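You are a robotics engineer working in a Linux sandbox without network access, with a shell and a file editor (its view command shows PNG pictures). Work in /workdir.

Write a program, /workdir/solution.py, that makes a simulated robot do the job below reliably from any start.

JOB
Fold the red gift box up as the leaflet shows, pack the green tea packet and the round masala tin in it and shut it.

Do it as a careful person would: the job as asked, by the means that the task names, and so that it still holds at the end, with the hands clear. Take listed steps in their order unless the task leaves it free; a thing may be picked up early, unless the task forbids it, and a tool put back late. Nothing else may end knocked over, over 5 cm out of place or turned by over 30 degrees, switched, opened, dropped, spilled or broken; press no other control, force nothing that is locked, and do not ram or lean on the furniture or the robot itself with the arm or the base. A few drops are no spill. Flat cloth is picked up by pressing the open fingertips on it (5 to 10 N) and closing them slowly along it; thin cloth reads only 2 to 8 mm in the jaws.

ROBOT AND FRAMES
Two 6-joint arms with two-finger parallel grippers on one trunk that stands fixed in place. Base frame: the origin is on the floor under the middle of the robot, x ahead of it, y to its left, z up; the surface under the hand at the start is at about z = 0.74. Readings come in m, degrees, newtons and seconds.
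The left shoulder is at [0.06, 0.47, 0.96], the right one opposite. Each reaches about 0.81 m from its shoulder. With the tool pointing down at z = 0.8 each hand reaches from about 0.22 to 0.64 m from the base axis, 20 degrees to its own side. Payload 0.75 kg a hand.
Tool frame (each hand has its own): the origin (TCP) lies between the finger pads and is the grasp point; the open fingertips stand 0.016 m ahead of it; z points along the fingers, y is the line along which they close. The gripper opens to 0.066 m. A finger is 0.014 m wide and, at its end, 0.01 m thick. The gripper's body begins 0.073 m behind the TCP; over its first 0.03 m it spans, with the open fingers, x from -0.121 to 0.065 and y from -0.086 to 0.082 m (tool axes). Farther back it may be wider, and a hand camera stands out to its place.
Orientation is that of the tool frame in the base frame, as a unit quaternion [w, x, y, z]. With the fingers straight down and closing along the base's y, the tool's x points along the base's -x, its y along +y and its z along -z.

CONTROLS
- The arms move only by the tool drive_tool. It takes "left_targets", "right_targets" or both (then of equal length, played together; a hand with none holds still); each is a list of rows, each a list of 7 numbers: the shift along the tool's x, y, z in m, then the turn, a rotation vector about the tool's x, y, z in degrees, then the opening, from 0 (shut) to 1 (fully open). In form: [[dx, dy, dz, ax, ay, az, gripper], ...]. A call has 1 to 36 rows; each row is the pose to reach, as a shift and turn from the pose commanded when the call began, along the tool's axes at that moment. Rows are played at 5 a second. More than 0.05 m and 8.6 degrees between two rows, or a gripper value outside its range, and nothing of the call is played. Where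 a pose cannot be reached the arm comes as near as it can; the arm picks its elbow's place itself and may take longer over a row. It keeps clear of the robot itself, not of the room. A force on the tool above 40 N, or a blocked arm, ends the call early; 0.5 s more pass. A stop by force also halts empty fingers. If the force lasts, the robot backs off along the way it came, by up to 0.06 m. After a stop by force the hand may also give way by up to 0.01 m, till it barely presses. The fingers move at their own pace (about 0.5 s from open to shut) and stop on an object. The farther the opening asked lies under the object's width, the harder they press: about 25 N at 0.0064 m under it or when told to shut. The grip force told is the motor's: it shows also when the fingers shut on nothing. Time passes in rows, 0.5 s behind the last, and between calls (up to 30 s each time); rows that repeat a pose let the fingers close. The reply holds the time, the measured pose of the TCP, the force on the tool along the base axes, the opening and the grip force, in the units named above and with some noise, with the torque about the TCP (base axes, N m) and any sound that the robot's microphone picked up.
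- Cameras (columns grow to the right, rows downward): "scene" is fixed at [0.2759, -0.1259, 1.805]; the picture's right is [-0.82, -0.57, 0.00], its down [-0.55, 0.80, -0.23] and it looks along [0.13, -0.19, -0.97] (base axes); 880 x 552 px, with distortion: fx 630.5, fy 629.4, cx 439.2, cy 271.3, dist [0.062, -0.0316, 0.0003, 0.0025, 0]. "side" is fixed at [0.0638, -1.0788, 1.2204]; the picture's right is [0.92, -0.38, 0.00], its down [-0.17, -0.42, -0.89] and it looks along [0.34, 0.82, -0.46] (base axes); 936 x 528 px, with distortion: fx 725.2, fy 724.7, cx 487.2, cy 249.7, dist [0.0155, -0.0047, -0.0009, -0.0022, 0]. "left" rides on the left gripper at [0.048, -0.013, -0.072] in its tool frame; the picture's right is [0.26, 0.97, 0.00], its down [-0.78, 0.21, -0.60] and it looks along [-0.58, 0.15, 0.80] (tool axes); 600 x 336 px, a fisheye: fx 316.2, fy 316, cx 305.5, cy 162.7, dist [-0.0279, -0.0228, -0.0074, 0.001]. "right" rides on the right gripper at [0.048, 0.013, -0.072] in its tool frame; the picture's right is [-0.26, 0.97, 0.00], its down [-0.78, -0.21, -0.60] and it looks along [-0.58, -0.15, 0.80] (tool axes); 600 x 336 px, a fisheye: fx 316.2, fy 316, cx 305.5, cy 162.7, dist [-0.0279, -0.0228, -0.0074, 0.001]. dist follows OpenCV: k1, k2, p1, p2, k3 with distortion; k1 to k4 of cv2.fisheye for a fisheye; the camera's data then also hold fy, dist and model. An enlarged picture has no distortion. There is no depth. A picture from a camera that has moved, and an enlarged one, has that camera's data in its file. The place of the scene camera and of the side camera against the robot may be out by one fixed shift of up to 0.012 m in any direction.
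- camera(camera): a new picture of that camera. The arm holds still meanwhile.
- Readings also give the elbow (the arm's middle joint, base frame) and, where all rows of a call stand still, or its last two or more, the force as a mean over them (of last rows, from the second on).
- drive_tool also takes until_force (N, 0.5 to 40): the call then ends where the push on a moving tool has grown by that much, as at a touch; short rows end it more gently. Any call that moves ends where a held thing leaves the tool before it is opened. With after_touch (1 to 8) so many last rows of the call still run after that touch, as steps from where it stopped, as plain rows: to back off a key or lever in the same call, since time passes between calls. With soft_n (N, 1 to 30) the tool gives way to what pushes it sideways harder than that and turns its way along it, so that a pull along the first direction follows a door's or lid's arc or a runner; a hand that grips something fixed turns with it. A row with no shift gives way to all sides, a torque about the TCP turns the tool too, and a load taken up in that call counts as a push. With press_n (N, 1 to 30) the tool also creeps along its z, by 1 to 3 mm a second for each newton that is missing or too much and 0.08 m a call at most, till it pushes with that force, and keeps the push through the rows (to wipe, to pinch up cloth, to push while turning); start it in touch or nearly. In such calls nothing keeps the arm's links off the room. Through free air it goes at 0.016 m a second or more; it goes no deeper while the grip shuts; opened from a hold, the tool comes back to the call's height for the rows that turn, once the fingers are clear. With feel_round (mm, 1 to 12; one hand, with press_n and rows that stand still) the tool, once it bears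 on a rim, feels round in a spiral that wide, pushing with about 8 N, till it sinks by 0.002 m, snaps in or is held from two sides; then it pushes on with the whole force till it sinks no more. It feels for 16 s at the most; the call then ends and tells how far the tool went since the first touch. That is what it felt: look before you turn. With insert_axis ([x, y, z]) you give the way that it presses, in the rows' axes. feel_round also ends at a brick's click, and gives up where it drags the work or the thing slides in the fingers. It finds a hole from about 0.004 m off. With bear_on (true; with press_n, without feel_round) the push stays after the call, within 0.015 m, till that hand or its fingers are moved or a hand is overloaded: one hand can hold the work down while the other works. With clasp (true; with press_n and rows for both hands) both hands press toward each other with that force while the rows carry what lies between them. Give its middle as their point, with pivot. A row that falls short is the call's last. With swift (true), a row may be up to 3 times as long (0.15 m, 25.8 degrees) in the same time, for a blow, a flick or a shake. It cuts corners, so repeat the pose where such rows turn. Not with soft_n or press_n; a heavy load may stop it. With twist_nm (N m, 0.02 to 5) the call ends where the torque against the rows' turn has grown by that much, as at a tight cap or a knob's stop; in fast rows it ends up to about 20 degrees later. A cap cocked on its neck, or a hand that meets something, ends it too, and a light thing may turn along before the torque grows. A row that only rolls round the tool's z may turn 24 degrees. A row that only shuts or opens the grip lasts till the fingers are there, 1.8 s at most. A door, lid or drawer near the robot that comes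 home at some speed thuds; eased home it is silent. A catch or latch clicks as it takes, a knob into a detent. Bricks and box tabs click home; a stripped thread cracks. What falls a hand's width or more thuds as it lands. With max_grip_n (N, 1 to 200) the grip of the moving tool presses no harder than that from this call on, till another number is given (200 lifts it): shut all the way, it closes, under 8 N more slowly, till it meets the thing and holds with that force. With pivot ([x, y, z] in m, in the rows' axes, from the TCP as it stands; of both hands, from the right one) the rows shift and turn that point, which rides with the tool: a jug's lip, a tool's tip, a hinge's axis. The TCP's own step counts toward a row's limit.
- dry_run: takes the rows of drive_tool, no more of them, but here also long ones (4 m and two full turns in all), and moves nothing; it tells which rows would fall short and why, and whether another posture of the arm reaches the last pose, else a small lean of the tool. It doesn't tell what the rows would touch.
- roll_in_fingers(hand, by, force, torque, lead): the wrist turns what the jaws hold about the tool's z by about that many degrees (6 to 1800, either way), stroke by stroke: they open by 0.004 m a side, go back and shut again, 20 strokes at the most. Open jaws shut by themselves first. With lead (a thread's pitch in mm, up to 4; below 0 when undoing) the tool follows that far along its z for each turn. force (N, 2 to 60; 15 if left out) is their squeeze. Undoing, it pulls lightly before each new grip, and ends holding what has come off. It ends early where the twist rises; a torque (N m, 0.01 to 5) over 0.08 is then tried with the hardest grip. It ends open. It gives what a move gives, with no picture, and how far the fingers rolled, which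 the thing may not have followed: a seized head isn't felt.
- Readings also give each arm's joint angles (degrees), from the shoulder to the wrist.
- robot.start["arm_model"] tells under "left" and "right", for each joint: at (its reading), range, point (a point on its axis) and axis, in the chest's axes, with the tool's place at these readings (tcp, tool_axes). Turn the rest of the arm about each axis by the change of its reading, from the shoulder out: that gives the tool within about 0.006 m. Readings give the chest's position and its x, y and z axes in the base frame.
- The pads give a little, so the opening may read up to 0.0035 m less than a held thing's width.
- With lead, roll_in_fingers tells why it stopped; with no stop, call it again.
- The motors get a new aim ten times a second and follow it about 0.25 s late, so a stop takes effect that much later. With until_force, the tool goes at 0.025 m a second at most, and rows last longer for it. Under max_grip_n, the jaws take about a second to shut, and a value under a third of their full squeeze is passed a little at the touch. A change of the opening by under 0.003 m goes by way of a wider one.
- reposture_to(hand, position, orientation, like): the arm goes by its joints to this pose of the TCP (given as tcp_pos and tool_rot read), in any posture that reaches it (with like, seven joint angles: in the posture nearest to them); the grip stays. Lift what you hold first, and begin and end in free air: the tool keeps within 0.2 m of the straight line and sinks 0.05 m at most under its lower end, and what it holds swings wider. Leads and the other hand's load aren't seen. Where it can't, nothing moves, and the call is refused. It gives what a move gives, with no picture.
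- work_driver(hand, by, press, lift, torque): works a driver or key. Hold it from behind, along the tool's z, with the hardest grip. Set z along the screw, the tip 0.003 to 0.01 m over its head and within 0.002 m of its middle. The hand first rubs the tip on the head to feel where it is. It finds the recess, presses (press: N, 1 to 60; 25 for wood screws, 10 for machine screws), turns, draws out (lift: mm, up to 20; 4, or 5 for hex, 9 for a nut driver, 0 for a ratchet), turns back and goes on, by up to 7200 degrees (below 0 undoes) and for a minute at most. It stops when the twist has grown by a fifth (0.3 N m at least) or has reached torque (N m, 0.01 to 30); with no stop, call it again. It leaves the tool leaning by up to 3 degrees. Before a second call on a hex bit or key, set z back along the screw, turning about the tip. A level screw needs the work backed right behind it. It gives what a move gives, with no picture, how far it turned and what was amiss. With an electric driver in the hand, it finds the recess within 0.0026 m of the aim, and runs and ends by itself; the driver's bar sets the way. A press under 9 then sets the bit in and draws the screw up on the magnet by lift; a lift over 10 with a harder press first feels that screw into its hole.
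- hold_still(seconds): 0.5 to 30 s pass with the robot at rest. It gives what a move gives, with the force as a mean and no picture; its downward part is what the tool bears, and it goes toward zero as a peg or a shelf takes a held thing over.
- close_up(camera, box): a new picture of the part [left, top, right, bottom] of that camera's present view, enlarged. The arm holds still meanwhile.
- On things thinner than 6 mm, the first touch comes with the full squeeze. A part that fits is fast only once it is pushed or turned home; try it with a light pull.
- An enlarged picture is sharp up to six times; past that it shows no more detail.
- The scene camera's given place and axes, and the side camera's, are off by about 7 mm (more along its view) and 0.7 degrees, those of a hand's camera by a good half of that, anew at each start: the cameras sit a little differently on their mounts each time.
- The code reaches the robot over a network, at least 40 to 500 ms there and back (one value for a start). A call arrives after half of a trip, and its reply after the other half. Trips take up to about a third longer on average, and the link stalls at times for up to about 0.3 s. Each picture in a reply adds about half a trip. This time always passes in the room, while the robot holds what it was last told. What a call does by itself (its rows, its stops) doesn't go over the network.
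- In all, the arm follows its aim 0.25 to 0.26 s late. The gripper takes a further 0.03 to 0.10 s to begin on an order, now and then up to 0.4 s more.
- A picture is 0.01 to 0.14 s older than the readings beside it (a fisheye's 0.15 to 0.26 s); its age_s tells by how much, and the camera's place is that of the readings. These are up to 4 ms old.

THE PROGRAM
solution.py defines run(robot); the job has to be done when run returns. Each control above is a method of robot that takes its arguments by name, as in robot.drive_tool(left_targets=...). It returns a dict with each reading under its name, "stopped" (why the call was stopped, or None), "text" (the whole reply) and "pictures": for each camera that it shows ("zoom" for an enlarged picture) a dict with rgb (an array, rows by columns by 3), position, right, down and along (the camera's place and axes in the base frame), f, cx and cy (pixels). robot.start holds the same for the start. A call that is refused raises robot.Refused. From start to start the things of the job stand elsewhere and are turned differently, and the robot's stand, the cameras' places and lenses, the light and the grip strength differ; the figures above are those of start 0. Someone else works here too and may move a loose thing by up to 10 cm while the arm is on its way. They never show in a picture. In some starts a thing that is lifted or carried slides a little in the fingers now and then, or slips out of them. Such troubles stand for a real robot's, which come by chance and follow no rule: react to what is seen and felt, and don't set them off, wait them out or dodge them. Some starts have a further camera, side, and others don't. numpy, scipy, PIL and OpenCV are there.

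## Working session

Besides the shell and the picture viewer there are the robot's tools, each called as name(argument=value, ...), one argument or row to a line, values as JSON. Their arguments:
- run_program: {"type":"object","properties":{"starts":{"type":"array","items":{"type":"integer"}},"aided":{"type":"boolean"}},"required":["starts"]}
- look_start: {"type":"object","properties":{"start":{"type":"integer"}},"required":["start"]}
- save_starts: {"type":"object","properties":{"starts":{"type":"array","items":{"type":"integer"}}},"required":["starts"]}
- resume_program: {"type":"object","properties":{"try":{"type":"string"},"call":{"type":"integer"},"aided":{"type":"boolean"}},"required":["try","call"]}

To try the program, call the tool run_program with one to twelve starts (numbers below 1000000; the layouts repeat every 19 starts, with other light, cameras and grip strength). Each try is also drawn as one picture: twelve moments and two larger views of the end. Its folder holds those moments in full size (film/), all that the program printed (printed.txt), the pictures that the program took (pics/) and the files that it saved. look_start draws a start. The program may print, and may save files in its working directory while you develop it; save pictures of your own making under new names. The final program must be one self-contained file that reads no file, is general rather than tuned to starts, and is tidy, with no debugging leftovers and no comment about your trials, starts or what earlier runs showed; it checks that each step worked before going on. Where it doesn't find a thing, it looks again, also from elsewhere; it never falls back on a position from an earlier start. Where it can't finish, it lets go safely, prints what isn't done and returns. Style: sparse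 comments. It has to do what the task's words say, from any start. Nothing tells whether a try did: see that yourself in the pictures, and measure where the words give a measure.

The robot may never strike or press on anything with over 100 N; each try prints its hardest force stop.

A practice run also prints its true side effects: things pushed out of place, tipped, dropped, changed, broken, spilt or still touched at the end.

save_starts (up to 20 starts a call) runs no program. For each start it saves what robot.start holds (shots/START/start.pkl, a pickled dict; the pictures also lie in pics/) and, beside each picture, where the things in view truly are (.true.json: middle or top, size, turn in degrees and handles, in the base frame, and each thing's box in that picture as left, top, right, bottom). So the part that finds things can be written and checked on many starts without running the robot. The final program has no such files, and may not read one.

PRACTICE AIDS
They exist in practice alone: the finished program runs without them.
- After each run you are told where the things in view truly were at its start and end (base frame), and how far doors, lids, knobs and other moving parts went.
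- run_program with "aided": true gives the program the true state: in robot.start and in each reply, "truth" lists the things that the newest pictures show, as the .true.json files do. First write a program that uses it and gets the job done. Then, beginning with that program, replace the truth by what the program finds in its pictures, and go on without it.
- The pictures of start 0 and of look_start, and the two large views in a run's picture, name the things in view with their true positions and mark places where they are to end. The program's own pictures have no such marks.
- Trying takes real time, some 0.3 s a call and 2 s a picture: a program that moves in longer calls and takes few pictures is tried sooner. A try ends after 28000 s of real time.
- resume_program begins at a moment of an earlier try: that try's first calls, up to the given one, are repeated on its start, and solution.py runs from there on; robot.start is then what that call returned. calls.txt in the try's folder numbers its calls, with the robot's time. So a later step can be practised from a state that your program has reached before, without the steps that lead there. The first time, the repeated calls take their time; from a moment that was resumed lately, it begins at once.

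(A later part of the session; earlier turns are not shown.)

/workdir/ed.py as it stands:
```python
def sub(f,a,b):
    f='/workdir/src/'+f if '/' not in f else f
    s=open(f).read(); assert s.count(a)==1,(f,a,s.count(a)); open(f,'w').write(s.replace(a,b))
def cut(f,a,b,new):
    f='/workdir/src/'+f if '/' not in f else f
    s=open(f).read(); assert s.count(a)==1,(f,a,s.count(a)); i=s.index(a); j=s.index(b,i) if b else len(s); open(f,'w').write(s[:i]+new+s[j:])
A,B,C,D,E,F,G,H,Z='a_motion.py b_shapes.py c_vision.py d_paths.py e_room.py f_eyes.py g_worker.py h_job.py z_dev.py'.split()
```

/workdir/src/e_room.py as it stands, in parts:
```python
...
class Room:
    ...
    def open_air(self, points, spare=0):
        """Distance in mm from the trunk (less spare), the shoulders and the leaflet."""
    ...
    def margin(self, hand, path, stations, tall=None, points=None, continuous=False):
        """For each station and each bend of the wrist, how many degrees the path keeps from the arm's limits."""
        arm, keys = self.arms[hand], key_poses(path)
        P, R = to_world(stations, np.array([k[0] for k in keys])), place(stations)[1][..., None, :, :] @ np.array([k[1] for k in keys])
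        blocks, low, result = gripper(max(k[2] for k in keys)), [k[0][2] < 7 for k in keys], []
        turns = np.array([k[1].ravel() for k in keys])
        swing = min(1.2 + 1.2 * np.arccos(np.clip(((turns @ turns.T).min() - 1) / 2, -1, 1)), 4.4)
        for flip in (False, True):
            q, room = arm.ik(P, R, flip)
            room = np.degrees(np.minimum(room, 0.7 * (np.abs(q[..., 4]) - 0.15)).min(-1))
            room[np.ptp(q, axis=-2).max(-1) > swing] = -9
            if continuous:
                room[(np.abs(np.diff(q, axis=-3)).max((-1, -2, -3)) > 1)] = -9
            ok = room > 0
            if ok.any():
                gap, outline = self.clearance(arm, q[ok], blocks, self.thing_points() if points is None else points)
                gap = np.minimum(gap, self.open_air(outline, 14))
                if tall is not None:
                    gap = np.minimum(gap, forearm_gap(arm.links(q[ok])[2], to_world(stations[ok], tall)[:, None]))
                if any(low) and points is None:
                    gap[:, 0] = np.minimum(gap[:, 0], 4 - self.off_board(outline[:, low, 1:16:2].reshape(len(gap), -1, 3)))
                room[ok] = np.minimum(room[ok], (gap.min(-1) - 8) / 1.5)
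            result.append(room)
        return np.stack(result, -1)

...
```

```bash
cd /workdir; cat src/g_worker.py; cat mock.py; cat t42.py
```

```text
def partner(hand):
    return HANDS[hand == "left"]


def thing_corners(name, at, height=0):
    outline = np.array(THINGS[name]) * 1.1
    return to_world(at, np.vstack([np.insert(outline, 2, height + z, 1) for z in (0, 17)]))


class Worker:
    """Moves the hands about the box and keeps track of it."""

    def __init__(self, robot):
        self.robot, self.body = robot, Body(robot)
        self.arm, self.eyes = self.body.arm, Eyes(robot, self.body)
        self.room = Room(self.arm)
        self.at, self.angles, self.unsure, self.held_from = None, {}, [], 0
        self.holding, self.carrying, self.packed, self.calibrated = {}, {}, {}, set()

    def angle(self, name):
        return self.angles.get(name, 0)

    def expect(self, angles, *unsure):
        """The angles that the next move should leave, and the options among which the next look is to choose."""
        self.angles.update(angles)
        self.unsure += unsure

    def wait(self, seconds=0.5):
        self.body.take(self.robot.hold_still(seconds=seconds))

    def world(self, points, at=None):
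        origin, B = place(self.at if at is None else at)
        return [(origin + B @ p / 1000, B @ R, None if g is None else g / 1000, -n * Z if np.isscalar(n) else B @ n) for p, R, g, n in points]

    def go(self, hand, points, step=0.035, limit=None, at=None):
        points = [opened(point, 0)[0] for point in points] if hand in self.carrying else points
        self.body.move(step=step, limit=limit, **{hand: self.world(points, at)})

    def box_points(self):
        return to_world(self.at, dots(self.angles))

    def obstacles(self, hand):
        other = self.arm[partner(hand)]
        p, R, joints, _ = other.links(other.aim)
        blocks = gripper(other.width * 1000)
        points = [p + np.r_[corners(blocks), blocks.mean(1)] @ R.T / 1000, np.linspace(joints[2], joints[4], 8) - 0.03 * Z, self.room.thing_points()]
        return np.vstack(points + ([] if self.at is None else [self.box_points()]))

    def travel(self, hand, goal, opening=None):
        arm, load = self.arm[hand], self.carrying.get(hand, [None])[0]
        blocks = gripper(1000 * max(opening or 0, arm.width), load)
        nodes, rows = self.room.route(hand, goal, blocks, self.obstacles(hand)), []
        arm.bias = 0.3 * arm.bias
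        for a, b in zip(nodes, nodes[1:]):
            if a[4] * b[4] < 0:
                if rows:
                    self.body.play({hand: rows})
                self.body.repose(hand, b)
                rows = []
                continue
            p, R = arm.fk(np.linspace(a, b, 21))
            turn = np.degrees(np.arccos(np.clip(((R[1:] * R[:-1]).sum((1, 2)) - 1) / 2, -1, 1)))
            n = int(20 * max(np.linalg.norm(np.diff(p, axis=0), axis=1).max() / 0.04, turn.max() / 7.5) * (1.3 if load else 1)) + 1
            rows += [(q, arm.grip, 0 * Z) for q in np.linspace(a, b, n + 1)[1:]]
        rows.append((goal, arm.grip, 0 * Z))
        if opening is not None and not load:
            rows[len(rows) // 2:] = [(q, opening, push) for q, _, push in rows[len(rows) // 2:]]
        self.body.play({hand: rows}, None if load else 200)

    def travel_to(self, hand, point, flip, at=None):
        p, R, opening, _ = self.world([point], at)[0]
        self.travel(hand, self.arm[hand].ik(p, R, flip)[0], opening)

    def park(self, hand):
        arm = self.arm[hand]
        p = V(0.3, 0.42 if hand == "left" else -0.47, 1.0)
        q = arm.ik(p, rot(Z, 40 if hand == "left" else -40) @ DOWN, False)[0]
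        if np.abs(q - arm.aim).max() > 0.1:
            self.travel(hand, q)

    def withdraw(self, hand):
        """Opens the hand where it is and draws it back."""
        arm = self.arm[hand]
        p, R = arm.pose()
        if self.room.clearance(arm, arm.aim, gripper(1000 * arm.width), self.obstacles(hand))[0] > 25 and p[2] > BOARD_Z + 0.04:
            return
        opening = min(max(arm.width + 0.008, 0.024), OPEN)
        self.body.play({hand: [(arm.q + arm.offset, arm.grip, 0 * Z)] * 2})
        self.body.move(step=0.012, limit=200, **{hand: [(p + 0.002 * Z, R, g) for g in (opening / 2 + arm.width / 2, opening, opening)]})
        for away in (Z - R[:, 2], -R[:, 2], Z):
            try:
                return self.body.move(step=0.015, **{hand: [(p + 0.07 * unit(away), R)]})
            except Trouble:
                continue

    def postures(self, hand, targets, far):
        """Of random postures that aim the hand's camera at the targets from these distances, the clear ones."""
        arm, rng = self.arm[hand], np.random.default_rng(len(far))
        roll, bearing, tilt, flip = rng.random((4, len(far)))
        R = about(2, 2 * np.pi * bearing) @ about(1, np.radians(58) * tilt) @ about(2, 2 * np.pi * roll) @ DOWN
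        eye = self.eyes.mount[hand][0]
        ray = R @ unit(-eye * (0.8, 1, 1))
        p = targets - ray * far[:, None] - R @ eye
        q, room = arm.ik(p, R, flip < 0.25)
        ok = np.flatnonzero((room > 0.1) & (np.abs(q[:, 4]) > 0.35) & (p[:, 2] > 0.82) & (ray[:, 2] < -0.5))[:350]
        gap, outline = self.room.clearance(arm, q[ok], gripper(66), self.obstacles(hand)[::3])
        ok = ok[(gap > 38) & (outline[..., 2].min(-1) > 0.8)]
        return q[ok], far[ok]

    def viewpoints(self, hand, count):
        """A tour of postures, as unlike as can be, from which the hand's camera sees the blank."""
        arm, (far, aside) = self.arm[hand], np.random.default_rng(0).random((2, 3000))
        targets = to_world(self.at, V(0, 60, 0)) + aside[:, None] * 0.1 * unit((arm.shoulder - place(self.at)[0]) * (1, 1, 0))
        q, far = self.postures(hand, targets, 0.2 + 0.25 * far ** 2)
        q, chosen = q[far <= np.percentile(far, 55)] if len(q) > 40 else q, [arm.aim]
        for k in range(min(count, len(q))):
            unlike = np.linalg.norm((q[:, None] - chosen) * (3, 3, 3, 1, 1.5, 0.7), axis=-1).min(1)
            chosen.append(q[(unlike * ((q[:, 4] < 0) == (hand == "right" and k >= count - 2))).argmax()])
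        tour = [chosen.pop(0)]
        while chosen:
            tour.append(chosen.pop(np.argmin([np.abs(c - tour[-1]).max() + 9 * (c[4] * tour[-1][4] < 0) for c in chosen])))
        return tour[1:]

    def lookout(self, hand, focus, elsewhere):
        """A posture from which the hand's camera sees this point of the box and that leaves the scene camera its view."""
        arm, target = self.arm[hand], to_world(self.at, V(*focus))
        q, far = self.postures(hand, target, np.linspace(0.21, 0.42, 2500 + elsewhere)[np.random.default_rng(0).permutation(2500)])
        if not len(q):
            return arm.aim
        p, R, joints, _ = arm.links(q)
        eye, scene = to_local(self.at, p + R @ self.eyes.mount[hand][0]) - focus, self.eyes.pose("scene")[0]
        blocks = gripper(66)
        body = np.concatenate([p[:, None] + np.r_[corners(blocks), blocks.mean(1)] @ np.swapaxes(R, 1, 2) / 1000,
                               np.linspace(joints[:, 2], joints[:, 4], 12, axis=1)], 1)

        def shadow(points):
            return ((points - scene) / (points - scene)[..., 2:])[..., :2]

        hidden = (cKDTree(shadow(self.box_points())).query(shadow(body), distance_upper_bound=0.02)[0] < 1).mean(1)
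        way = np.abs((q - arm.aim) * (2, 2, 2, 1, 1, 1)).max(1) + 2 * (q[:, 4] * arm.aim[4] < 0)
        bearing = eye / np.linalg.norm(eye, axis=1)[:, None]
        behind = np.maximum(bearing[:, 1] + 0.25, 0) * (self.angle("back") > 45)
        cost = 2.5 * hidden + 6 * far + 3 * behind + 3 * np.abs(bearing[:, 2] - 0.78) + (-0.3 if elsewhere else 0.35) * way
        return q[cost.argmin()]

    def views(self, *hands, whole=False):
        self.wait()
        things = [thing_corners(name, at) for name, at in self.room.things.items()]
        things += [thing_corners(name, self.in_world(at), 2) for name, at in self.packed.items()]
        for hand, (name, _, _) in self.carrying.items():
            p, R = self.arm[hand].pose()
            things.append(p + corners(gripper(64, name)[-1:]) @ R.T / 1000)
        scene = self.eyes.view("scene", things=things) if whole else self.eyes.zoom(self.box_points(), things)
        return [scene] + [self.eyes.view(hand, things=things) for hand in hands]

    def in_world(self, local):
        return V(*to_world(self.at, V(*local[:2], 0))[0, :2], self.at[2] + local[2])

    def in_box(self, at):
        return V(*to_local(self.at, place(at)[0])[0, :2], at[2] - self.at[2])

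    def believe(self, fit):
        self.at, self.angles, self.unsure = fit.at, {**fit.angles, **dict.fromkeys(fit.locked(), 90)}, []

    def look(self, hand="right", focus=(0, 0, 30)):
        """Finds the box's place and angles anew: near where it was, else all round, else from elsewhere."""
        unsure = self.unsure + [between("lid", self.angle("lid") - 10, self.angle("lid") + 10, 2)] * bool(self.angle("back") > 20)
        for tries in range(4):
            if tries == 2 and partner(hand) not in self.holding:
                self.park(partner(hand))
            self.travel(hand, self.lookout(hand, focus, tries // 2), OPEN)
            views = self.views(hand)
            fit = track(views, self.at, self.angles, unsure, 35)
            if fit.holds() and any(fit.leads[next(iter(options[0]))] < 6 for options in self.unsure):
                self.travel(hand, self.lookout(hand, focus, 1), OPEN)
                views += self.views(hand)
                fit = track(views, fit.at, self.angles, unsure, 10)
            if fit.holds():
                self.believe(fit)
                return views
            views = self.views(whole=True) + views[1:2]
            fit = track(views, self.at, self.angles, unsure, 130)
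            if not fit.holds():
                fit = Fit(views[:1], red_middle(views[0]) * (1, 1, 0), self.angles)
                fit.search(130, 180, 13)
                fit = track(views, fit.at, self.angles, unsure, 35)
            if fit.holds():
                self.at = fit.at
        raise Trouble("the box doesn't look as it should")

    def glance(self, hand):
        """A last look from where the hand stands, before it touches the box."""
        views = self.views(hand)
        fit = Fit(views, self.at, self.angles)
        fit.refine({name: 1.5 for name in self.angles}, (10, 7, 5, 3.5, 2.5, 2), slack=3)
        if not fit.holds(25):
            raise Trouble("the box has moved")
        self.believe(fit)
        return views

    def reach(self, hand, make, variants=((),)):
        """Takes the hand to the start of the best of the paths make(*variant), and gives that variant."""
        margins = np.array([self.room.margin(hand, make(*variant), self.at[None], tall_points(self.angles))[0] for variant in variants])
        merit = np.minimum(margins, 12) - 0.2 * np.arange(len(variants))[:, None] - 2.0 * ((self.arm[hand].aim[4] < 0) != V(0, 1))
        k, flip = np.unravel_index((merit - 99 * (margins < 0)).argmax(), merit.shape)
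        if margins[k, flip] < -1:
            raise Trouble("the %s hand doesn't reach the box" % hand)
        self.travel_to(hand, key_poses(make(*variants[k]))[0], flip)
        self.glance(hand)
        self.go(hand, key_poses(make(*variants[k]))[:1])
        self.body.settle(hand, tol=0.0012)
        return variants[k]

    def enter(self, hand, make, *variants, step=0.012):
        """Reaches the best path, follows it to the box, and gives the path."""
        path = make(*self.reach(hand, make, variants or ((),)))
        self.go(hand, path["enter"][1:], step)
        return path

    def hold(self, hand, s):
        if hand not in self.holding:
            self.park(partner(hand))
            paths = holds(s, self.angles)
            path = self.enter(hand, lambda path: path, *[(path,) for path in paths])
            self.body.settle(hand, tol=0.0015, tries=1 + (self.angle(("outer", s)) < 10))
            self.holding[hand], self.held_from = self.world(path["leave"]), s
            self.go(hand, path["hold"], 0.004)

    def let_go(self):
        for hand in list(self.holding):
            self.body.move(step=0.015, **{hand: self.holding.pop(hand)})
            self.park(hand)

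    def slide(self, hand, path, flip, way):
        self.park(partner(hand))
        self.travel_to(hand, path["enter"][0], flip)
        self.glance(hand)
        way = way + (self.at - way[0]) * np.linspace(1, 0, len(way))[:, None]
        self.go(hand, path["enter"][:1])
        self.body.settle(hand, tol=0.0015, tries=2)
        self.go(hand, path["enter"][1:], 0.012)
        self.go(hand, path["hold"], 0.004, 15)
        held, flat = path["hold"][-1], not has_handle(self.angles)
        if not flat and not 0.00045 < self.arm[hand].width < 0.006:
            raise Trouble("the fingers have missed the card")
        count = int(distance(way[1:], way[:-1]).sum() / (7 if flat else 13)) + 2
        rows = np.array([np.interp(np.linspace(0, 1, count), np.linspace(0, 1, len(way)), column) for column in way.T]).T
        points = [self.world([held if flat else raised(held, 2)], at)[0] for at in rows]
        # A pressed blank drags on the board, and the arm must lead by that force.
        points = [(*b[:3], b[3] - 0.3 * b[3][2] * (b[0] - a[0]) / (np.linalg.norm(b[0] - a[0]) + 1e-4)) for a, b in zip(points, points[1:])]
        try:
            self.body.move(**{hand: points + points[-1:]})
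        finally:
            p, R = self.arm[hand].pose()
            self.at = rows[1 + np.argmin([np.linalg.norm(point[0] - p) + 0.1 * np.linalg.norm(point[1] - R) for point in points])]
        self.go(hand, path["leave"], 0.015, 200)
        if hand == "left":
            self.park(hand)
        self.look()

    def plan(self, teams, near):
        self.check_things()
        return plan_station(self.room, self.at, self.angles, teams, near)

    def bring(self, teams, near=None, spare=3):
        """Slides the box to where one of the teams of hands can do its work, and tells which."""
        for slides in range(5):
            margins = [team_margin(self.room, team, self.at[None], self.angles)[0] for team in teams]
            if max(margins) > (0.5 if slides else spare) and self.room.standing(self.at[None], self.angles, 12)[0] > -15:
                return int(np.argmax(np.minimum(margins, 6)))
            team, slide = self.plan(teams, near)
            if slide is None:
                return team
            self.slide(*slide)
        raise Trouble("the box doesn't stay where it is slid")

    def find_blank(self):
        self.wait()
        view = self.eyes.view("scene")
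        fit = Fit([view], red_middle(view) * (1, 1, 0), {})
        fit.search(130, 180, 13)
        fit.search(15, 6, 5)
        fit.refine({})
        if not fit.holds(100):
            raise Trouble("the flat box is not in sight")
        self.believe(fit)
        return view

    def sightings(self, name):
        """Likely places of a thing all over the board and round it, by the scene camera and then by the hands' cameras."""
        hands, spots = set(HANDS) - set(self.holding), []
        for hand in hands:
            self.park(hand)
        self.wait()
        view = self.eyes.view("scene")
        for _ in range(3):
            spots.append(find_thing(view, name, self.room.board, 480)[0])
            view.hide(thing_corners(name, spots[-1]))
            yield find_thing(self.eyes.zoom(to_world(spots[-1], V((-60, -60, 17), (60, 60, 17)))), name, spots[-1], 24)
        for spot in spots[:1] + list(to_world(self.room.board, V((-270, 0, 0), (270, 0, 0), (0, 0, 0)))):
            hand = min(hands, key=lambda hand: np.linalg.norm((spot - self.arm[hand].shoulder)[:2]))
            self.travel(hand, self.lookout(hand, to_local(self.at, V(*spot[:2], BOARD_Z))[0], 0), OPEN)
            self.wait()
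            found = find_thing(self.eyes.view(hand), name, spot, 240)
            self.park(hand)
            yield found

    def find_thing(self, name):
        self.room.things.pop(name, None)
        for at, score in self.sightings(name):
            if score > 0.4:
                self.room.things[name] = at
                return
        raise Trouble("the %s is not in sight" % name)

    def check_things(self):
        """Sees whether the loose things still lie where they did."""
        view = self.eyes.view("scene") if self.room.things else None
        for name, near in list(self.room.things.items()):
            at, score = find_thing(view, name, near, 120)
            if score > 0.4:
                self.room.things[name] = at
            elif view.sample(view.free, to_world(near, V(0, 0, 17)))[0] > 0.5:
                self.find_thing(name)

    def calibrate(self, hand):
        """Learns the hand's joint offsets and its camera's place from views of the flat blank."""
        eyes = self.eyes
        self.park(partner(hand))
        self.park(hand)
        self.find_blank()
        first, good = len(eyes.sightings), 0
        eyes.places.append(self.at)
        eyes.sight("scene", eyes.zoom(self.box_points()))
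        for q in self.viewpoints(hand, 15 if hand == "right" else 11):
            self.travel(hand, q, OPEN)
            self.wait()
            if eyes.sight(hand, eyes.view(hand)):
                good += 1
                if good in (1, 3):
                    eyes.adjust()
        eyes.adjust()
        self.park(hand)
        view = self.find_blank()
        if good < 5 or distance(self.at, eyes.places[-1]) > 5:
            del eyes.sightings[first:]
            eyes.adjust()
        else:
            self.calibrated.add(hand)
        self.room.board = find_board(view, self.room.board)
from loc import *
import traceback
_g={}
for _f in sorted(glob.glob('/workdir/src/[a-y]_*.py')): exec(compile(open(_f).read(),_f,'exec'))
class Fake:
    class Refused(Exception): pass
    def __init__(s,n):
        s.start=load(n); s.r={k:v for k,v in s.start.items() if k!='pictures'}; s.a={h:Arm(s.start,h) for h in HANDS}; s.t=0; s.n=0; s.min={h:0.001 for h in HANDS}
        s.r.update(text='',stopped=None)
    def put(s,h,p,R,q=None):
        a=s.a[h]; q=a.nearest(p+TIP*R[:,2],R,a.q if q is None else q)[0]; x,y,z,w=Rot.from_matrix(R).as_quat()
        s.r.update({h+'_tcp_pos':p,h+'_tool_rot':[w,x,y,z],h+'_joint angles':np.insert(np.degrees(q*a.sign),2,0)}); a.read(s.r)
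    def drive_tool(s,max_grip_n=None,**k):
        for key,rows in k.items():
            h=key.split('_')[0]; p0,R0=s.a[h].told; p0=p0-TIP*R0[:,2]; last=np.zeros(7); assert 1<=len(rows)<=36
            for r in rows:
                r=np.array(r); assert np.linalg.norm(r[:3]-last[:3])<.0501,('step',r,last)
                assert np.degrees(np.linalg.norm(log(exp(np.radians(last[3:6])).T@exp(np.radians(r[3:6])))))<8.6; last=r
                s.put(h,p0+R0@r[:3],R0@exp(np.radians(r[3:6])))
            s.r[h+'_grip_width']=max(r[6]*OPEN,s.min[h])
        s.t+=len(rows)/5+.8; s.n+=1; return dict(s.r)
    def reposture_to(s,hand,position,orientation,like):
        w,x,y,z=orientation; s.put(hand,np.array(position),Rot.from_quat([x,y,z,w]).as_matrix(),np.radians(like)[JOINTS]*s.a[hand].sign); s.t+=5; s.n+=1; return dict(s.r)
    def hold_still(s,seconds): s.t+=seconds+.3; s.n+=1; return dict(s.r)
    def camera(s,camera): s.t+=.5; s.n+=1; return {'pictures':s.start['pictures']}
def find_thing(view,name,near,span,height=0): return V(*near),.9
Body.settle=lambda s,*a,**k: setattr(s.robot,'t',s.robot.t+1.5)
class Mock(Job):
    def find_blank(s): return None
    def calibrate(s,hand):
        s.park(partner(hand)); s.park(hand); s.find_blank(); vs=s.viewpoints(hand,15 if hand=='right' else 11); s.out+=' %d views'%len(vs)
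        for q in vs: s.travel(hand,q,OPEN)
        s.park(hand); s.calibrated.add(hand)
    def find_thing(s,name):
        if name in s.room.things: s.out+=' RAKED'; s.room.things[name]=s.room.things[name]+(-.06,.035,0)
        else: s.room.things[name]=tat(s.T[name])
    def check_things(s): pass
    def glance(s,h): s.robot.t+=2
    def has(s,h,n): return True
    def look(s,hand='right',focus=(0,0,30)):
        q=s.lookout(hand,focus,0); s.out+=' L' if q is not s.arm[hand].aim else ' NOLOOKOUT'; s.travel(hand,q); s.unsure=[]; s.robot.t+=3; return [type("v",(),{"free":np.ones(1)})]
    def slide(s,h,path,flip,way): s.out+=' [%s %s]'%(h[0]+str(path['hold'][-1][0][:2].round()),way[-1]); super().slide(h,path,flip,way)
    def pick(s,name,*g): s.out+=' pick%s'%(g,); super().pick(name,*g)
    def set_down(s,hand,path,at=None): s.out+=' down%s'%(at,); super().set_down(hand,path,at)
    def achieve(s,step,*args,**k):
        if step.__name__==UPTO: raise Trouble('end')
        s.out=''; t0,c0=s.robot.t,time.process_time()
        def logged(*a):
            try: return step(*a)
            except Trouble as e: s.out+='\n     TROUBLE %s %s'%(e,[f.name for f in traceback.extract_tb(e.__traceback__)][1:6]); raise
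        try: super().achieve(logged,*args,moves=5+2*(step.__name__ in('clear_place',)))
        finally:
            if VERB or 'TROUBLE' in s.out or 'NOLOOK' in s.out: print('  ',step.__name__,*args,'sim %.0f cpu %.0f'%(s.robot.t-t0,time.process_time()-c0),re.sub(' +',' ',s.out),flush=True)
VERB='-v' in sys.argv
import os; UPTO=os.environ.get('UPTO')
if __name__=='__main__':
  for n in map(int,[a for a in sys.argv[1:] if a!='-v']):
    r=Fake(n); j=Mock(r); j.T={**truth(n%19+19*(n<19)),**truth(n)}; j.at=tat(j.T['red gift box']); j.room.board=tat(j.T['grey work board']); c0=time.process_time()
    j.eyes.view=lambda *a,**k: None
    print('LAYOUT',n,flush=True); j.work(); print('  total sim %.0f calls %d cpu %.0f'%(r.t,r.n,time.process_time()-c0),flush=True)
import sys; sys.argv=['x']
from mock import *
def restore(run,n):
    S=pickle.load(open('runs/%s/state%04d.pkl'%(run,n),'rb')); r=Fake(1); r.start=pickle.load(open('runs/%s/start.pkl'%run,'rb'))
    j=Mock(r)
    for k,o in dict(job=j,body=j.body,eyes=j.eyes,room=j.room,**j.arm).items(): o.__dict__.update(S[k])
    return j
def segd(a,b,c,d):
    return 1000*cdist(np.linspace(a,b,20),np.linspace(c,d,20)).min()
if __name__=='__main__':
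  for s,n,res in ((38,602,'F'),(41,523,'F'),(47,528,'F'),(56,526,'F'),(56,553,'F'),(46,592,'F'),(40,635,'ok'),(43,571,'ok'),(54,607,'ok'),(46,663,'ok'),(47,603,'ok'),(56,640,'ok')):
    j=restore('085_start%d'%s,n); L,Rr=j.arm['left'],j.arm['right']
    pl,Rl,Jl,_=L.links(L.aim); tilt=np.degrees(np.arccos(-Rl[2,2]))
    path=break_rim_path(1,30,22); m=j.room.margin('right',path,j.at[None],tall_points(j.angles))[0]
    out=[]
    for flip in (0,1):
        if m[flip]<-1: continue
        p,R,_,_=j.world(path['raise'][-1:])[0]; q=Rr.ik(p,R,flip)[0]; p,R,J,_=Rr.links(q)
        bl=gripper(2); pts=pl+np.r_[corners(bl),bl.mean(1)]@Rl.T/1000
        out.append('flip%d m%.1f grip %.0f wr-wr %.0f hand-hand %.0f fore-hand %.0f hand-fore %.0f fore-fore %.0f'%(flip,m[flip],gap_to(bl,(pts-p)@R*1000).min(),1000*np.linalg.norm(J[4]-Jl[4]),segd(p-.09*R[:,2],J[4],pl-.09*Rl[:,2],Jl[4]),segd(J[2],J[4],pl-.09*Rl[:,2],Jl[4]),segd(p-.09*R[:,2],J[4],Jl[2],Jl[4]),segd(J[2],J[4],Jl[2],Jl[4])))
    print(s,res,j.at.round(3),'tilt %.0f x.Z %.2f'%(tilt,Rl[2,0]),list(j.holding),np.degrees(L.aim).round(),*out)
```

```bash
cd /workdir; python3 - <<'E'
from ed import *
sub(E,"gap = np.minimum(gap, self.open_air(outline, 14))","gap = np.minimum(gap, np.maximum(self.open_air(outline, 14), 11.5))")
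E
export OMP_NUM_THREADS=1; (python3 mock.py 2 3 5 7 29 12 4 9 11 > mockA.txt 2>&1 &) ; python3 sm.py 088 | cut -c1-260 | head -70
```

```text
start50 cal16 [1] [2] cal28 [3] L L [4] S L off-4,5,-1 L [5] S L L L [6] <244 the box can't be slid to a place where the ha> L <250 the box can't be slid to a place where the ha> L <256 the box can't be slid to a place where the ha> L <262 the box can't be sli
start51 cal16 [1] t109:0.30 [2] cal28 [3] L L [4] S L off-6,9,-1 L [5] t231:0.00 S L L L [6] S L L [7] L [8] L [9] S L L [10] L [11] L [12] L L "519 heard: click, click" L [13] L t534:0.01 S L L L STOP604 "610 heard: click, click" L [14] t620:0.05 S L L [15] L
start57 cal16 [1] t92:0.14 t109:0.15 t109:0.01 [2] cal28 [3] L L L [4] S L off-4,5,-3 L [5] t258:0.08 t262:0.16 t263:0.15 t263:0.14 t264:0.15 t264:0.16 t265:0.15 t268:0.14 t273:0.04 t279:0.01 S L L L [6] t340:0.02 t340:0.07 t345:0.16 t346:0.15 t346:0.14 t347:0
start58 cal16 [1] [2] cal28 [3] L L [4] S L off-6,6,-0 L [5] S L L L [6] S L L [7] L [8] L [9] S L L [10] L [11] L [12] L L "465 heard: click, click" L [13] L S L L L STOP552 STOP553 "558 heard: click, click" L [14] S L L [15] L [16] L [17] L [18] L [19] S L L
start61 cal16 [1] [2] cal28 [3] S L off10,8,-3 L <167 the right hand can't reach> STOP168 L [4] S L off-0,7,-0 L L L [5] S L L [6] L [7] L [8] L <350 the box can't be slid to a place where the ha> L <356 the box can't be slid to a place where the ha> L <362 th
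start63 cal16 [1] [2] cal28 [3] L L [4] S L off5,5,0 L [5] S L L L [6] L [7] S L L [8] L [9] S L L [10] L [11] L [12] L L "490 heard: click, click" L [13] L S L L L "578 heard: click, click" L [14] S L L [15] L [16] L [17] L [18] S L L [19] S L L [20] L END 80
start64 cal16 [1] [2] cal28 [3] S L L [4] S L off-1,7,1 S L L L L [5] <247 the box can't be slid to a place where the ha> L <252 the box can't be slid to a place where the ha> L <257 the box can't be slid to a place where the ha> L <262 the box can't be slid t
start66 cal16 [1] [2] cal28 [3] L L [4] S L L L L L [5] <271 the box can't be slid to a place where the ha> L <276 the box can't be slid to a place where the ha> L <281 the box can't be slid to a place where the ha> L <286 the box can't be slid to a place wher
start67 cal16 [1] <82 the round masala tin is not in the hand> L [2] cal28 [3] S L L L L L L L L S L L L L END 425 t844 fe-2
start68 cal16 [1] [2] cal28 [3] L L L [4] S L off-7,4,-1 L [5] <215 the box can't be slid to a place where the ha> L <220 the box can't be slid to a place where the ha> L <225 the box can't be slid to a place where the ha> L <230 the box can't be slid to a pla
start72 cal16 [1] [2] cal28 [3] S L off-5,-12,4 L t153:0.05 S L off2,-10,0 L [4] t192:0.02 S L L [5] S L STOP259 STOP260 L L L [6] S L L [7] REFUSED359 <359 it found no way there; nothing moved> L L [8] L [9] S L L [10] L [11] L [12] L L "555 heard: click, cli
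start74 cal16 [1] [2] cal28 [3] L [4] S L off-6,5,0 L [5] S L L L [6] L [7] L [8] L <295 the box can't be slid to a place where the ha> L <301 the box can't be slid to a place where the ha> L <307 the box can't be slid to a place where the ha> L <313 the box c
```

```bash
cd /workdir; cat src/z_dev.py; cat sm.py; cat lk.py
```

```text
import time, pickle, traceback, os
np.set_printoptions(precision=3,suppress=True,linewidth=200)
LOG=open('log.txt','a')
def note(*a): print(*a,file=LOG,flush=True)
TN={'front':'front wall','back':'back wall','lid':'lid','tuck':'tuck flap'}
for _s,_w in ((1,'right'),(-1,'left')):
    for _k,_v in (('front ear','front ear'),('back ear','back ear'),('wing','lid wing'),('outer','outer wall'),('rim','wall top'),('inner','inner wall')): TN[_k,_s]=_w+' '+_v
def short(n): return n[0] if isinstance(n,str) else ''.join(w[0] for w in n[0].split())+'+-'[n[1]<0]
class Spy:
    def __init__(s,robot):
        s._r=robot; s.start=robot.start; s.Refused=robot.Refused; s.n=0; s.T={}; s.clock=0; s.upd(robot.start); s.trace=open('trace.txt','a')
    def upd(s,r):
        s.clock=r.get('clock',s.clock)
        for t in r.get('truth') or []: s.T[t['name'].replace('red gift box','').strip()]=dict(t,n=s.n)
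    def angles(s,since=-1): return {k:s.T[v]['now'] for k,v in TN.items() if v in s.T and s.T[v]['n']>=since}
    def told(s,since=-1): return ' '.join('%s%.0f'%(short(k),a) for k,a in s.angles(since).items() if abs(a)>1.5)
    def __getattr__(s,k):
        f=getattr(s._r,k)
        def g(**a):
            try: r=f(**a)
            except s.Refused as e: note('  REFUSED',s.n,k,str(e)[:150]); raise
            s.n+=1; s.upd(r)
            if r.get('stopped'): note('  STOP',s.n,r['stopped'][:110])
            for m in re.findall(r'heard:.*|.*out of reach.*',r['text']): note('  TEXT',s.n,m[:170])
            if k in('drive_tool','hold_still'):
                h='left' if 'left_targets' in a else 'right'; b=s.T.get('',{})
                print(s.n,'%.0f'%s.clock,h[0] if k=='drive_tool' else '.',len(a.get(h+'_targets',[])),'F',*np.round(r[h+'_ft_force']).astype(int),'w%.1f/%.0f'%(r[h+'_grip_width']*1000,r[h+'_grip_force']),'z%.1f'%(r[h+'_tcp_pos'][2]*1000-762),s.told(s.n),*([b['centre'][:2],b['yaw'],'tilt%d'%b['tilt'] if b['tilt'] else ''] if b.get('n')==s.n else []),file=s.trace,flush=True)
            return r
        return g
    def at(s,n=''): t=s.T[n]; return V(*t['centre'][:2],t['yaw'])
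def dump(name,obj): pickle.dump(obj,open(name+'.pkl','wb'))
def pack_view(v): return dict(pic={**v.picture,'rgb':cv2.imencode('.png',v.picture['rgb'])[1]},eye=v.eye,R=v.R,slack=v.slack,free=cv2.imencode('.png',v.free.astype(np.uint8))[1],grey=v.grey)
AID=True; STOP_AFTER=99; MAXFAIL=4; MAXT=2000
class Halt(BaseException): pass
_holds=Fit.holds; _find=find_thing; DEV=None
def dev_holds(fit,least=60):
    ok=_holds(fit,least); d=DEV
    if d.mode:
        f,n=(c.sum() for c in fit.score()); d.count='%d/%d%s'%(f,n,'' if ok else ' NOHOLD')
        if not ok and not AID: note('  ',d.mode,d.robot.n,d.count)
        return ok or AID
    return ok
Fit.holds=dev_holds
def find_thing(view,name,near,span,height=0):
    at,score=_find(view,name,near,span,height); d=DEV; e=''
    if name in d.robot.T and d.frame:
        t=d.true(name); e=np.round((at-t)*(1000,1000,1),1); e[2]=(e[2]+90)%180-90 if name==TEA else 0
    note('   thing',d.robot.n,name[6:9],span,height,'score %.2f'%score,'err',e)
    if span<100: dump('thing%04d'%d.robot.n+('z' if view.slack[0]>1 else ''),dict(view=pack_view(view),name=name,near=near,span=span,height=height,true=d.true(name) if len(e) else None))
    return at,score
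class Dev(Job):
    mode=None; frame=None; index=0; fails=0
    def true(s,n=''):
        a,b=s.frame; t=s.robot.at(n); return V(*(b[:2]+(rot(Z,b[2]-a[2])@V(*(t-a)[:2],0))[:2]),t[2]+b[2]-a[2])
    def calibrate(s,hand):
        super().calibrate(hand)
        if '' in s.robot.T: s.frame=(s.robot.at(),s.eyes.places[-1].copy())
        note(' calib',hand,len(s.eyes.sightings),s.calibrated,np.degrees(s.arm[hand].offset).round(1),(s.eyes.fix[hand][:3]*1000).round(1))
    def views(s,*a,**k):
        s.since=s.robot.n+2; v=super().views(*a,**k); R=s.robot
        dump('look%04d'%R.n,dict(mode=s.mode,views=[pack_view(x) for x in v],at=s.at,angles=dict(s.angles),unsure=s.unsure,true=s.true() if s.frame else None,tangles=R.angles(),fresh=list(R.angles(s.since)),step=s.index)); return v
    def look(s,*a,**k):
        s.mode='look'
        try: return super().look(*a,**k)
        finally: s.mode=None
    def glance(s,*a):
        s.mode='glance'
        try: return super().glance(*a)
        finally: s.mode=None
    def believe(s,fit):
        R=s.robot
        if s.mode and s.frame:
            t=s.true(); e=np.r_[to_local(t,place(fit.at)[0])[0,:2],turn_between(t[2],fit.at[2])]; fresh=R.angles(s.since)
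            bad={k:fit.angles.get(k,0)-a for k,a in fresh.items() if abs(fit.angles.get(k,0)-a)>3}
            fix=AID and (np.hypot(*e[:2])>3.5 or abs(e[2])>1.5 or any(abs(x)>7 for k,x in bad.items() if k[0] not in('rim','inner')) or any(abs(bad.get(('rim',u),0)+bad.get(('inner',u),0))>9 for u in(1,-1)))
            note('  ',s.mode,R.n,'t%.0f'%R.clock,s.count,'e',*e.round(1),*['%s%+.0f'%(short(k),x) for k,x in bad.items()],'FIXED' if fix else '',('| '+R.told()) if s.mode=='look' else '')
            if fix:
                if np.hypot(*e[:2])>3.5 or abs(e[2])>1.5: fit.at=V(*t[:2],fit.at[2]-e[2])
                fit.angles.update({k:a for k,a in fresh.items() if k in fit.angles or abs(a)>3})
        elif s.mode: note('  ',s.mode,R.n,'t%.0f'%R.clock,s.count,fit.at,*['%s%.0f'%(short(k),a) for k,a in fit.angles.items() if abs(a)>1.5 and s.mode=='look'])
        super().believe(fit)
    def slide(s,h,path,flip,way):
        note('  slide',s.robot.n,h,path['hold'][-1][0].round(),flip,way[0],way[-1]); super().slide(h,path,flip,way)
        note('  slid off by',np.round((s.at-way[-1])*(1000,1000,1),1))
    def parts(s): return dict(job=s,body=s.body,eyes=s.eyes,room=s.room,**s.arm)
    def save(s):
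        skip=('robot','body','eyes','room','arm','arms','reply','scene')
        dump('state%04d'%s.robot.n,dict({k:{a:b for a,b in o.__dict__.items() if a not in skip} for k,o in s.parts().items()},n=s.robot.n,T=s.robot.T))
    def achieve(s,step,*args,**k):
        s.index=[i for i,x in enumerate(s.steps()) if x[1]==step and tuple(x[2:])==args][0]
        if s.index>STOP_AFTER: raise Halt
        def logged(*a):
            if s.robot.clock>MAXT: raise Halt
            s.save(); note('STEP',s.index,step.__name__,*a,'call',s.robot.n,'t%.0f'%s.robot.clock)
            try: return step(*a)
            except (Trouble,s.robot.Refused) as e:
                note('  TROUBLE',s.robot.n,e,[f.name for f in traceback.extract_tb(e.__traceback__)][1:6]); s.fails+=1
                if s.fails>MAXFAIL: raise Halt
                raise
        return super().achieve(logged,*args)
def dev_run(robot,states=None,shift=0):
    global DEV
    robot=Spy(robot)
    if 'pictures' in robot.start and len(robot.start['pictures'])>2: dump('start',robot.start); DEV=d=Dev(robot)
    else:
        f=states if isinstance(states,str) else min(states,key=lambda f:np.abs(pickle.load(open('/workdir/runs/'+f+'.pkl','rb'))['right']['told'][0]-Arm(robot.start,'right').told[0]).sum())
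        S=pickle.load(open('/workdir/runs/'+f+'.pkl','rb')); now=robot.start; robot.start=pickle.load(open('/workdir/runs/'+f.split('/')[0]+'/start.pkl','rb')); dump('start',robot.start)
        DEV=d=Dev(robot)
        for k,o in d.parts().items(): o.__dict__.update(S[k])
        d.index+=shift; d.fails=0; robot.n=S['n']; robot.T=S['T']; robot.upd(now); d.body.take(now); note('RESUMED',f)
    try: d.work(d.index)
    except Halt: note('HALT')
    except Exception: note(traceback.format_exc())
    note('END',robot.n,'t%.0f'%robot.clock,robot.told())
def warm(robot):
    """Fresh start with the calibration of an earlier run of the same start."""
    global DEV
    import glob
    robot=Spy(robot); dump('start',robot.start)
    f=[f for f in sorted(glob.glob('/workdir/calib/*.pkl')) if np.abs(np.array(pickle.load(open(f,'rb'))['key'])-robot.start['pictures']['scene']['position']).max()<1e-4][0]
    S=pickle.load(open(f,'rb')); DEV=d=Dev(robot); note('WARM',f)
    d.eyes.__dict__.update(S['eyes']); d.room.board=S['room']['board']; d.calibrated=S['job']['calibrated']; d.frame=S['job'].get('frame')
    for h,arm in d.arm.items(): arm.offset=S[h]['offset']; arm.sync(); d.body.repose(h,arm.aim)
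    d.park('left'); d.park('right'); d.find_blank()
    return d
def graft(robot,run,calib,index,prep=None):
    """Goes on from a moment of an old try, with the angles taken from the truth."""
    global DEV
    robot=Spy(robot); now=robot.start; robot.start=pickle.load(open('/workdir/runs/'+run+'/start.pkl','rb')); dump('start',robot.start)
    S=pickle.load(open('/workdir/calib/%d.pkl'%calib,'rb')); DEV=d=Dev(robot); note('GRAFT')
    d.eyes.__dict__.update(S['eyes']); d.room.board=S['room']['board']; d.calibrated=S['job']['calibrated']; d.frame=S['job'].get('frame')
    d.body.take(now)
    try:
        for h,arm in d.arm.items(): arm.offset=S[h]['offset']; arm.sync(); arm.grip=arm.width
        for h,arm in d.arm.items():
            p,R=arm.pose(); d.body.move(step=.01,**{h:[(p+.07*Z,R)]})
        for h,arm in d.arm.items(): d.body.repose(h,arm.aim)
        for c in ('scene','left','right'): robot.camera(camera=c)
        d.at=d.true(); d.angles=robot.angles(); note(d.at,robot.told())
        d.park('left'); d.park('right')
        for name in THINGS: d.find_thing(name)
        d.look(); d.work(index)
    except Halt: note('HALT')
    except Exception: note(traceback.format_exc())
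    note('END',robot.n,'t%.0f'%robot.clock,robot.told())
import sys,re,glob
for d in sorted(glob.glob('runs/'+sys.argv[1]+'*')):
    L=open(d+'/log.txt').read().split('\n'); out=[]; lo=int(sys.argv[2]) if len(sys.argv)>2 else 0; k=0
    for l in L:
        w=l.split()
        if not w: continue
        if w[0]=='STEP':
            if int(w[1])!=k and int(w[1])>=lo: out.append('[%s]'%w[1])
            k=int(w[1])
        elif k<lo: continue
        elif w[0]=='slide': out.append('S')
        elif w[0]=='slid':
            v=[float(x) for x in re.findall(r'-?\d+\.?\d*',l)]
            if max(map(abs,v))>5: out.append('off%.0f,%.0f,%.0f'%tuple(v))
        elif w[0] in('look','glance'):
            if ' e ' not in l:
                if 'NOHOLD' in l: out.append('NOHOLD'+w[1])
                elif w[0]=='look': out.append('L')
                continue
            m=l.split('|')[0].split(' e ')[1].split(); e=[float(x) for x in m[:3]]
            big=[x for x in m[3:] if x!='FIXED' and abs(int(re.search(r'[+-]\d+$',x).group()))>7 and x[0] not in 'ri']
            if 'FIXED' in l or 'NOHOLD' in l: out.append('%s%s!(%s%s%s)'%(w[0][0].upper(),w[1],'NOHOLD ' if 'NOHOLD' in l else '','e%.0f,%.0f,%.0f '%tuple(e) if max(abs(e[0]),abs(e[1]),abs(e[2])*2)>2.4 else '',' '.join(big) or ' '.join(x for x in m[3:] if x!='FIXED')))
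            elif w[0]=='look': out.append('L')
        elif w[0] in('STOP','REFUSED'): out.append(w[0]+w[1])
        elif w[0]=='TROUBLE': out.append('<%s %s>'%(w[1],' '.join(l.split('[')[0].split()[2:])[:45]))
        elif w[0]=='TEXT': out.append('"%s"'%' '.join(w[1:])[:30])
        elif w[0]=='calib': out.append('cal'+w[2])
        elif w[0]=='thing' and 'score' in w and float(w[w.index('score')+1])<0.46: out.append('t%s:%s'%(w[1],w[w.index('score')+1]))
        elif w[0] in('END','HALT') or 'Error' in w[0]: out.append(l[:150])
    print(d[9:],' '.join(out))
from loc import *
def short(n): return n[0] if isinstance(n,str) else ''.join(w[0] for w in n[0].split())+'+-'[n[1]<0]
def unpack(d):
    pic=dict(d['pic']); pic['rgb']=cv2.imdecode(pic['rgb'],1)
    v=View(pic,d['eye'],d['R'],d['grey'],d['slack']); v.free=cv2.imdecode(d['free'],0).astype(np.float32); v.done_hiding(); return v
def get(run,n):
    L=pickle.load(open('/workdir/runs/%s/look%04d.pkl'%(run,n),'rb')); L['v']=[unpack(d) for d in L['views']]; return L
track0=track
def track(L):
    A=dict(L['angles'])
    for s in (1,-1):
        if is_rolled(A,s): A.update(rolled_side(s))
    fit=Fit(L['v'],L['at'],A)
    if L['mode']=='glance': fit.refine({name:1.5 for name in L['angles']},(10,7,5,3.5,2.5,2),slack=3)
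    else:
        lid=L['angles'].get('lid',0); fit=track0(L['v'],L['at'],A,L['unsure']+[between('lid',lid-10,lid+10,2)]*bool(L['angles'].get('back',0)>20),35)
    return fit
def show(A): return ' '.join('%s%.0f'%(short(k),a) for k,a in A.items() if abs(a)>1.5)
if __name__=='__main__':
    ims=[]
    for n in map(int,sys.argv[2:]):
        L=get(sys.argv[1],n); fit=track(L); print(n,'est',show(fit.angles),'\n   true',show(L['tangles']),[int(c.sum()) for c in fit.score()])
        ims+=[draw(fit,k,1.5) for k in range(len(fit.views))]
    tile(ims,2,800)
```

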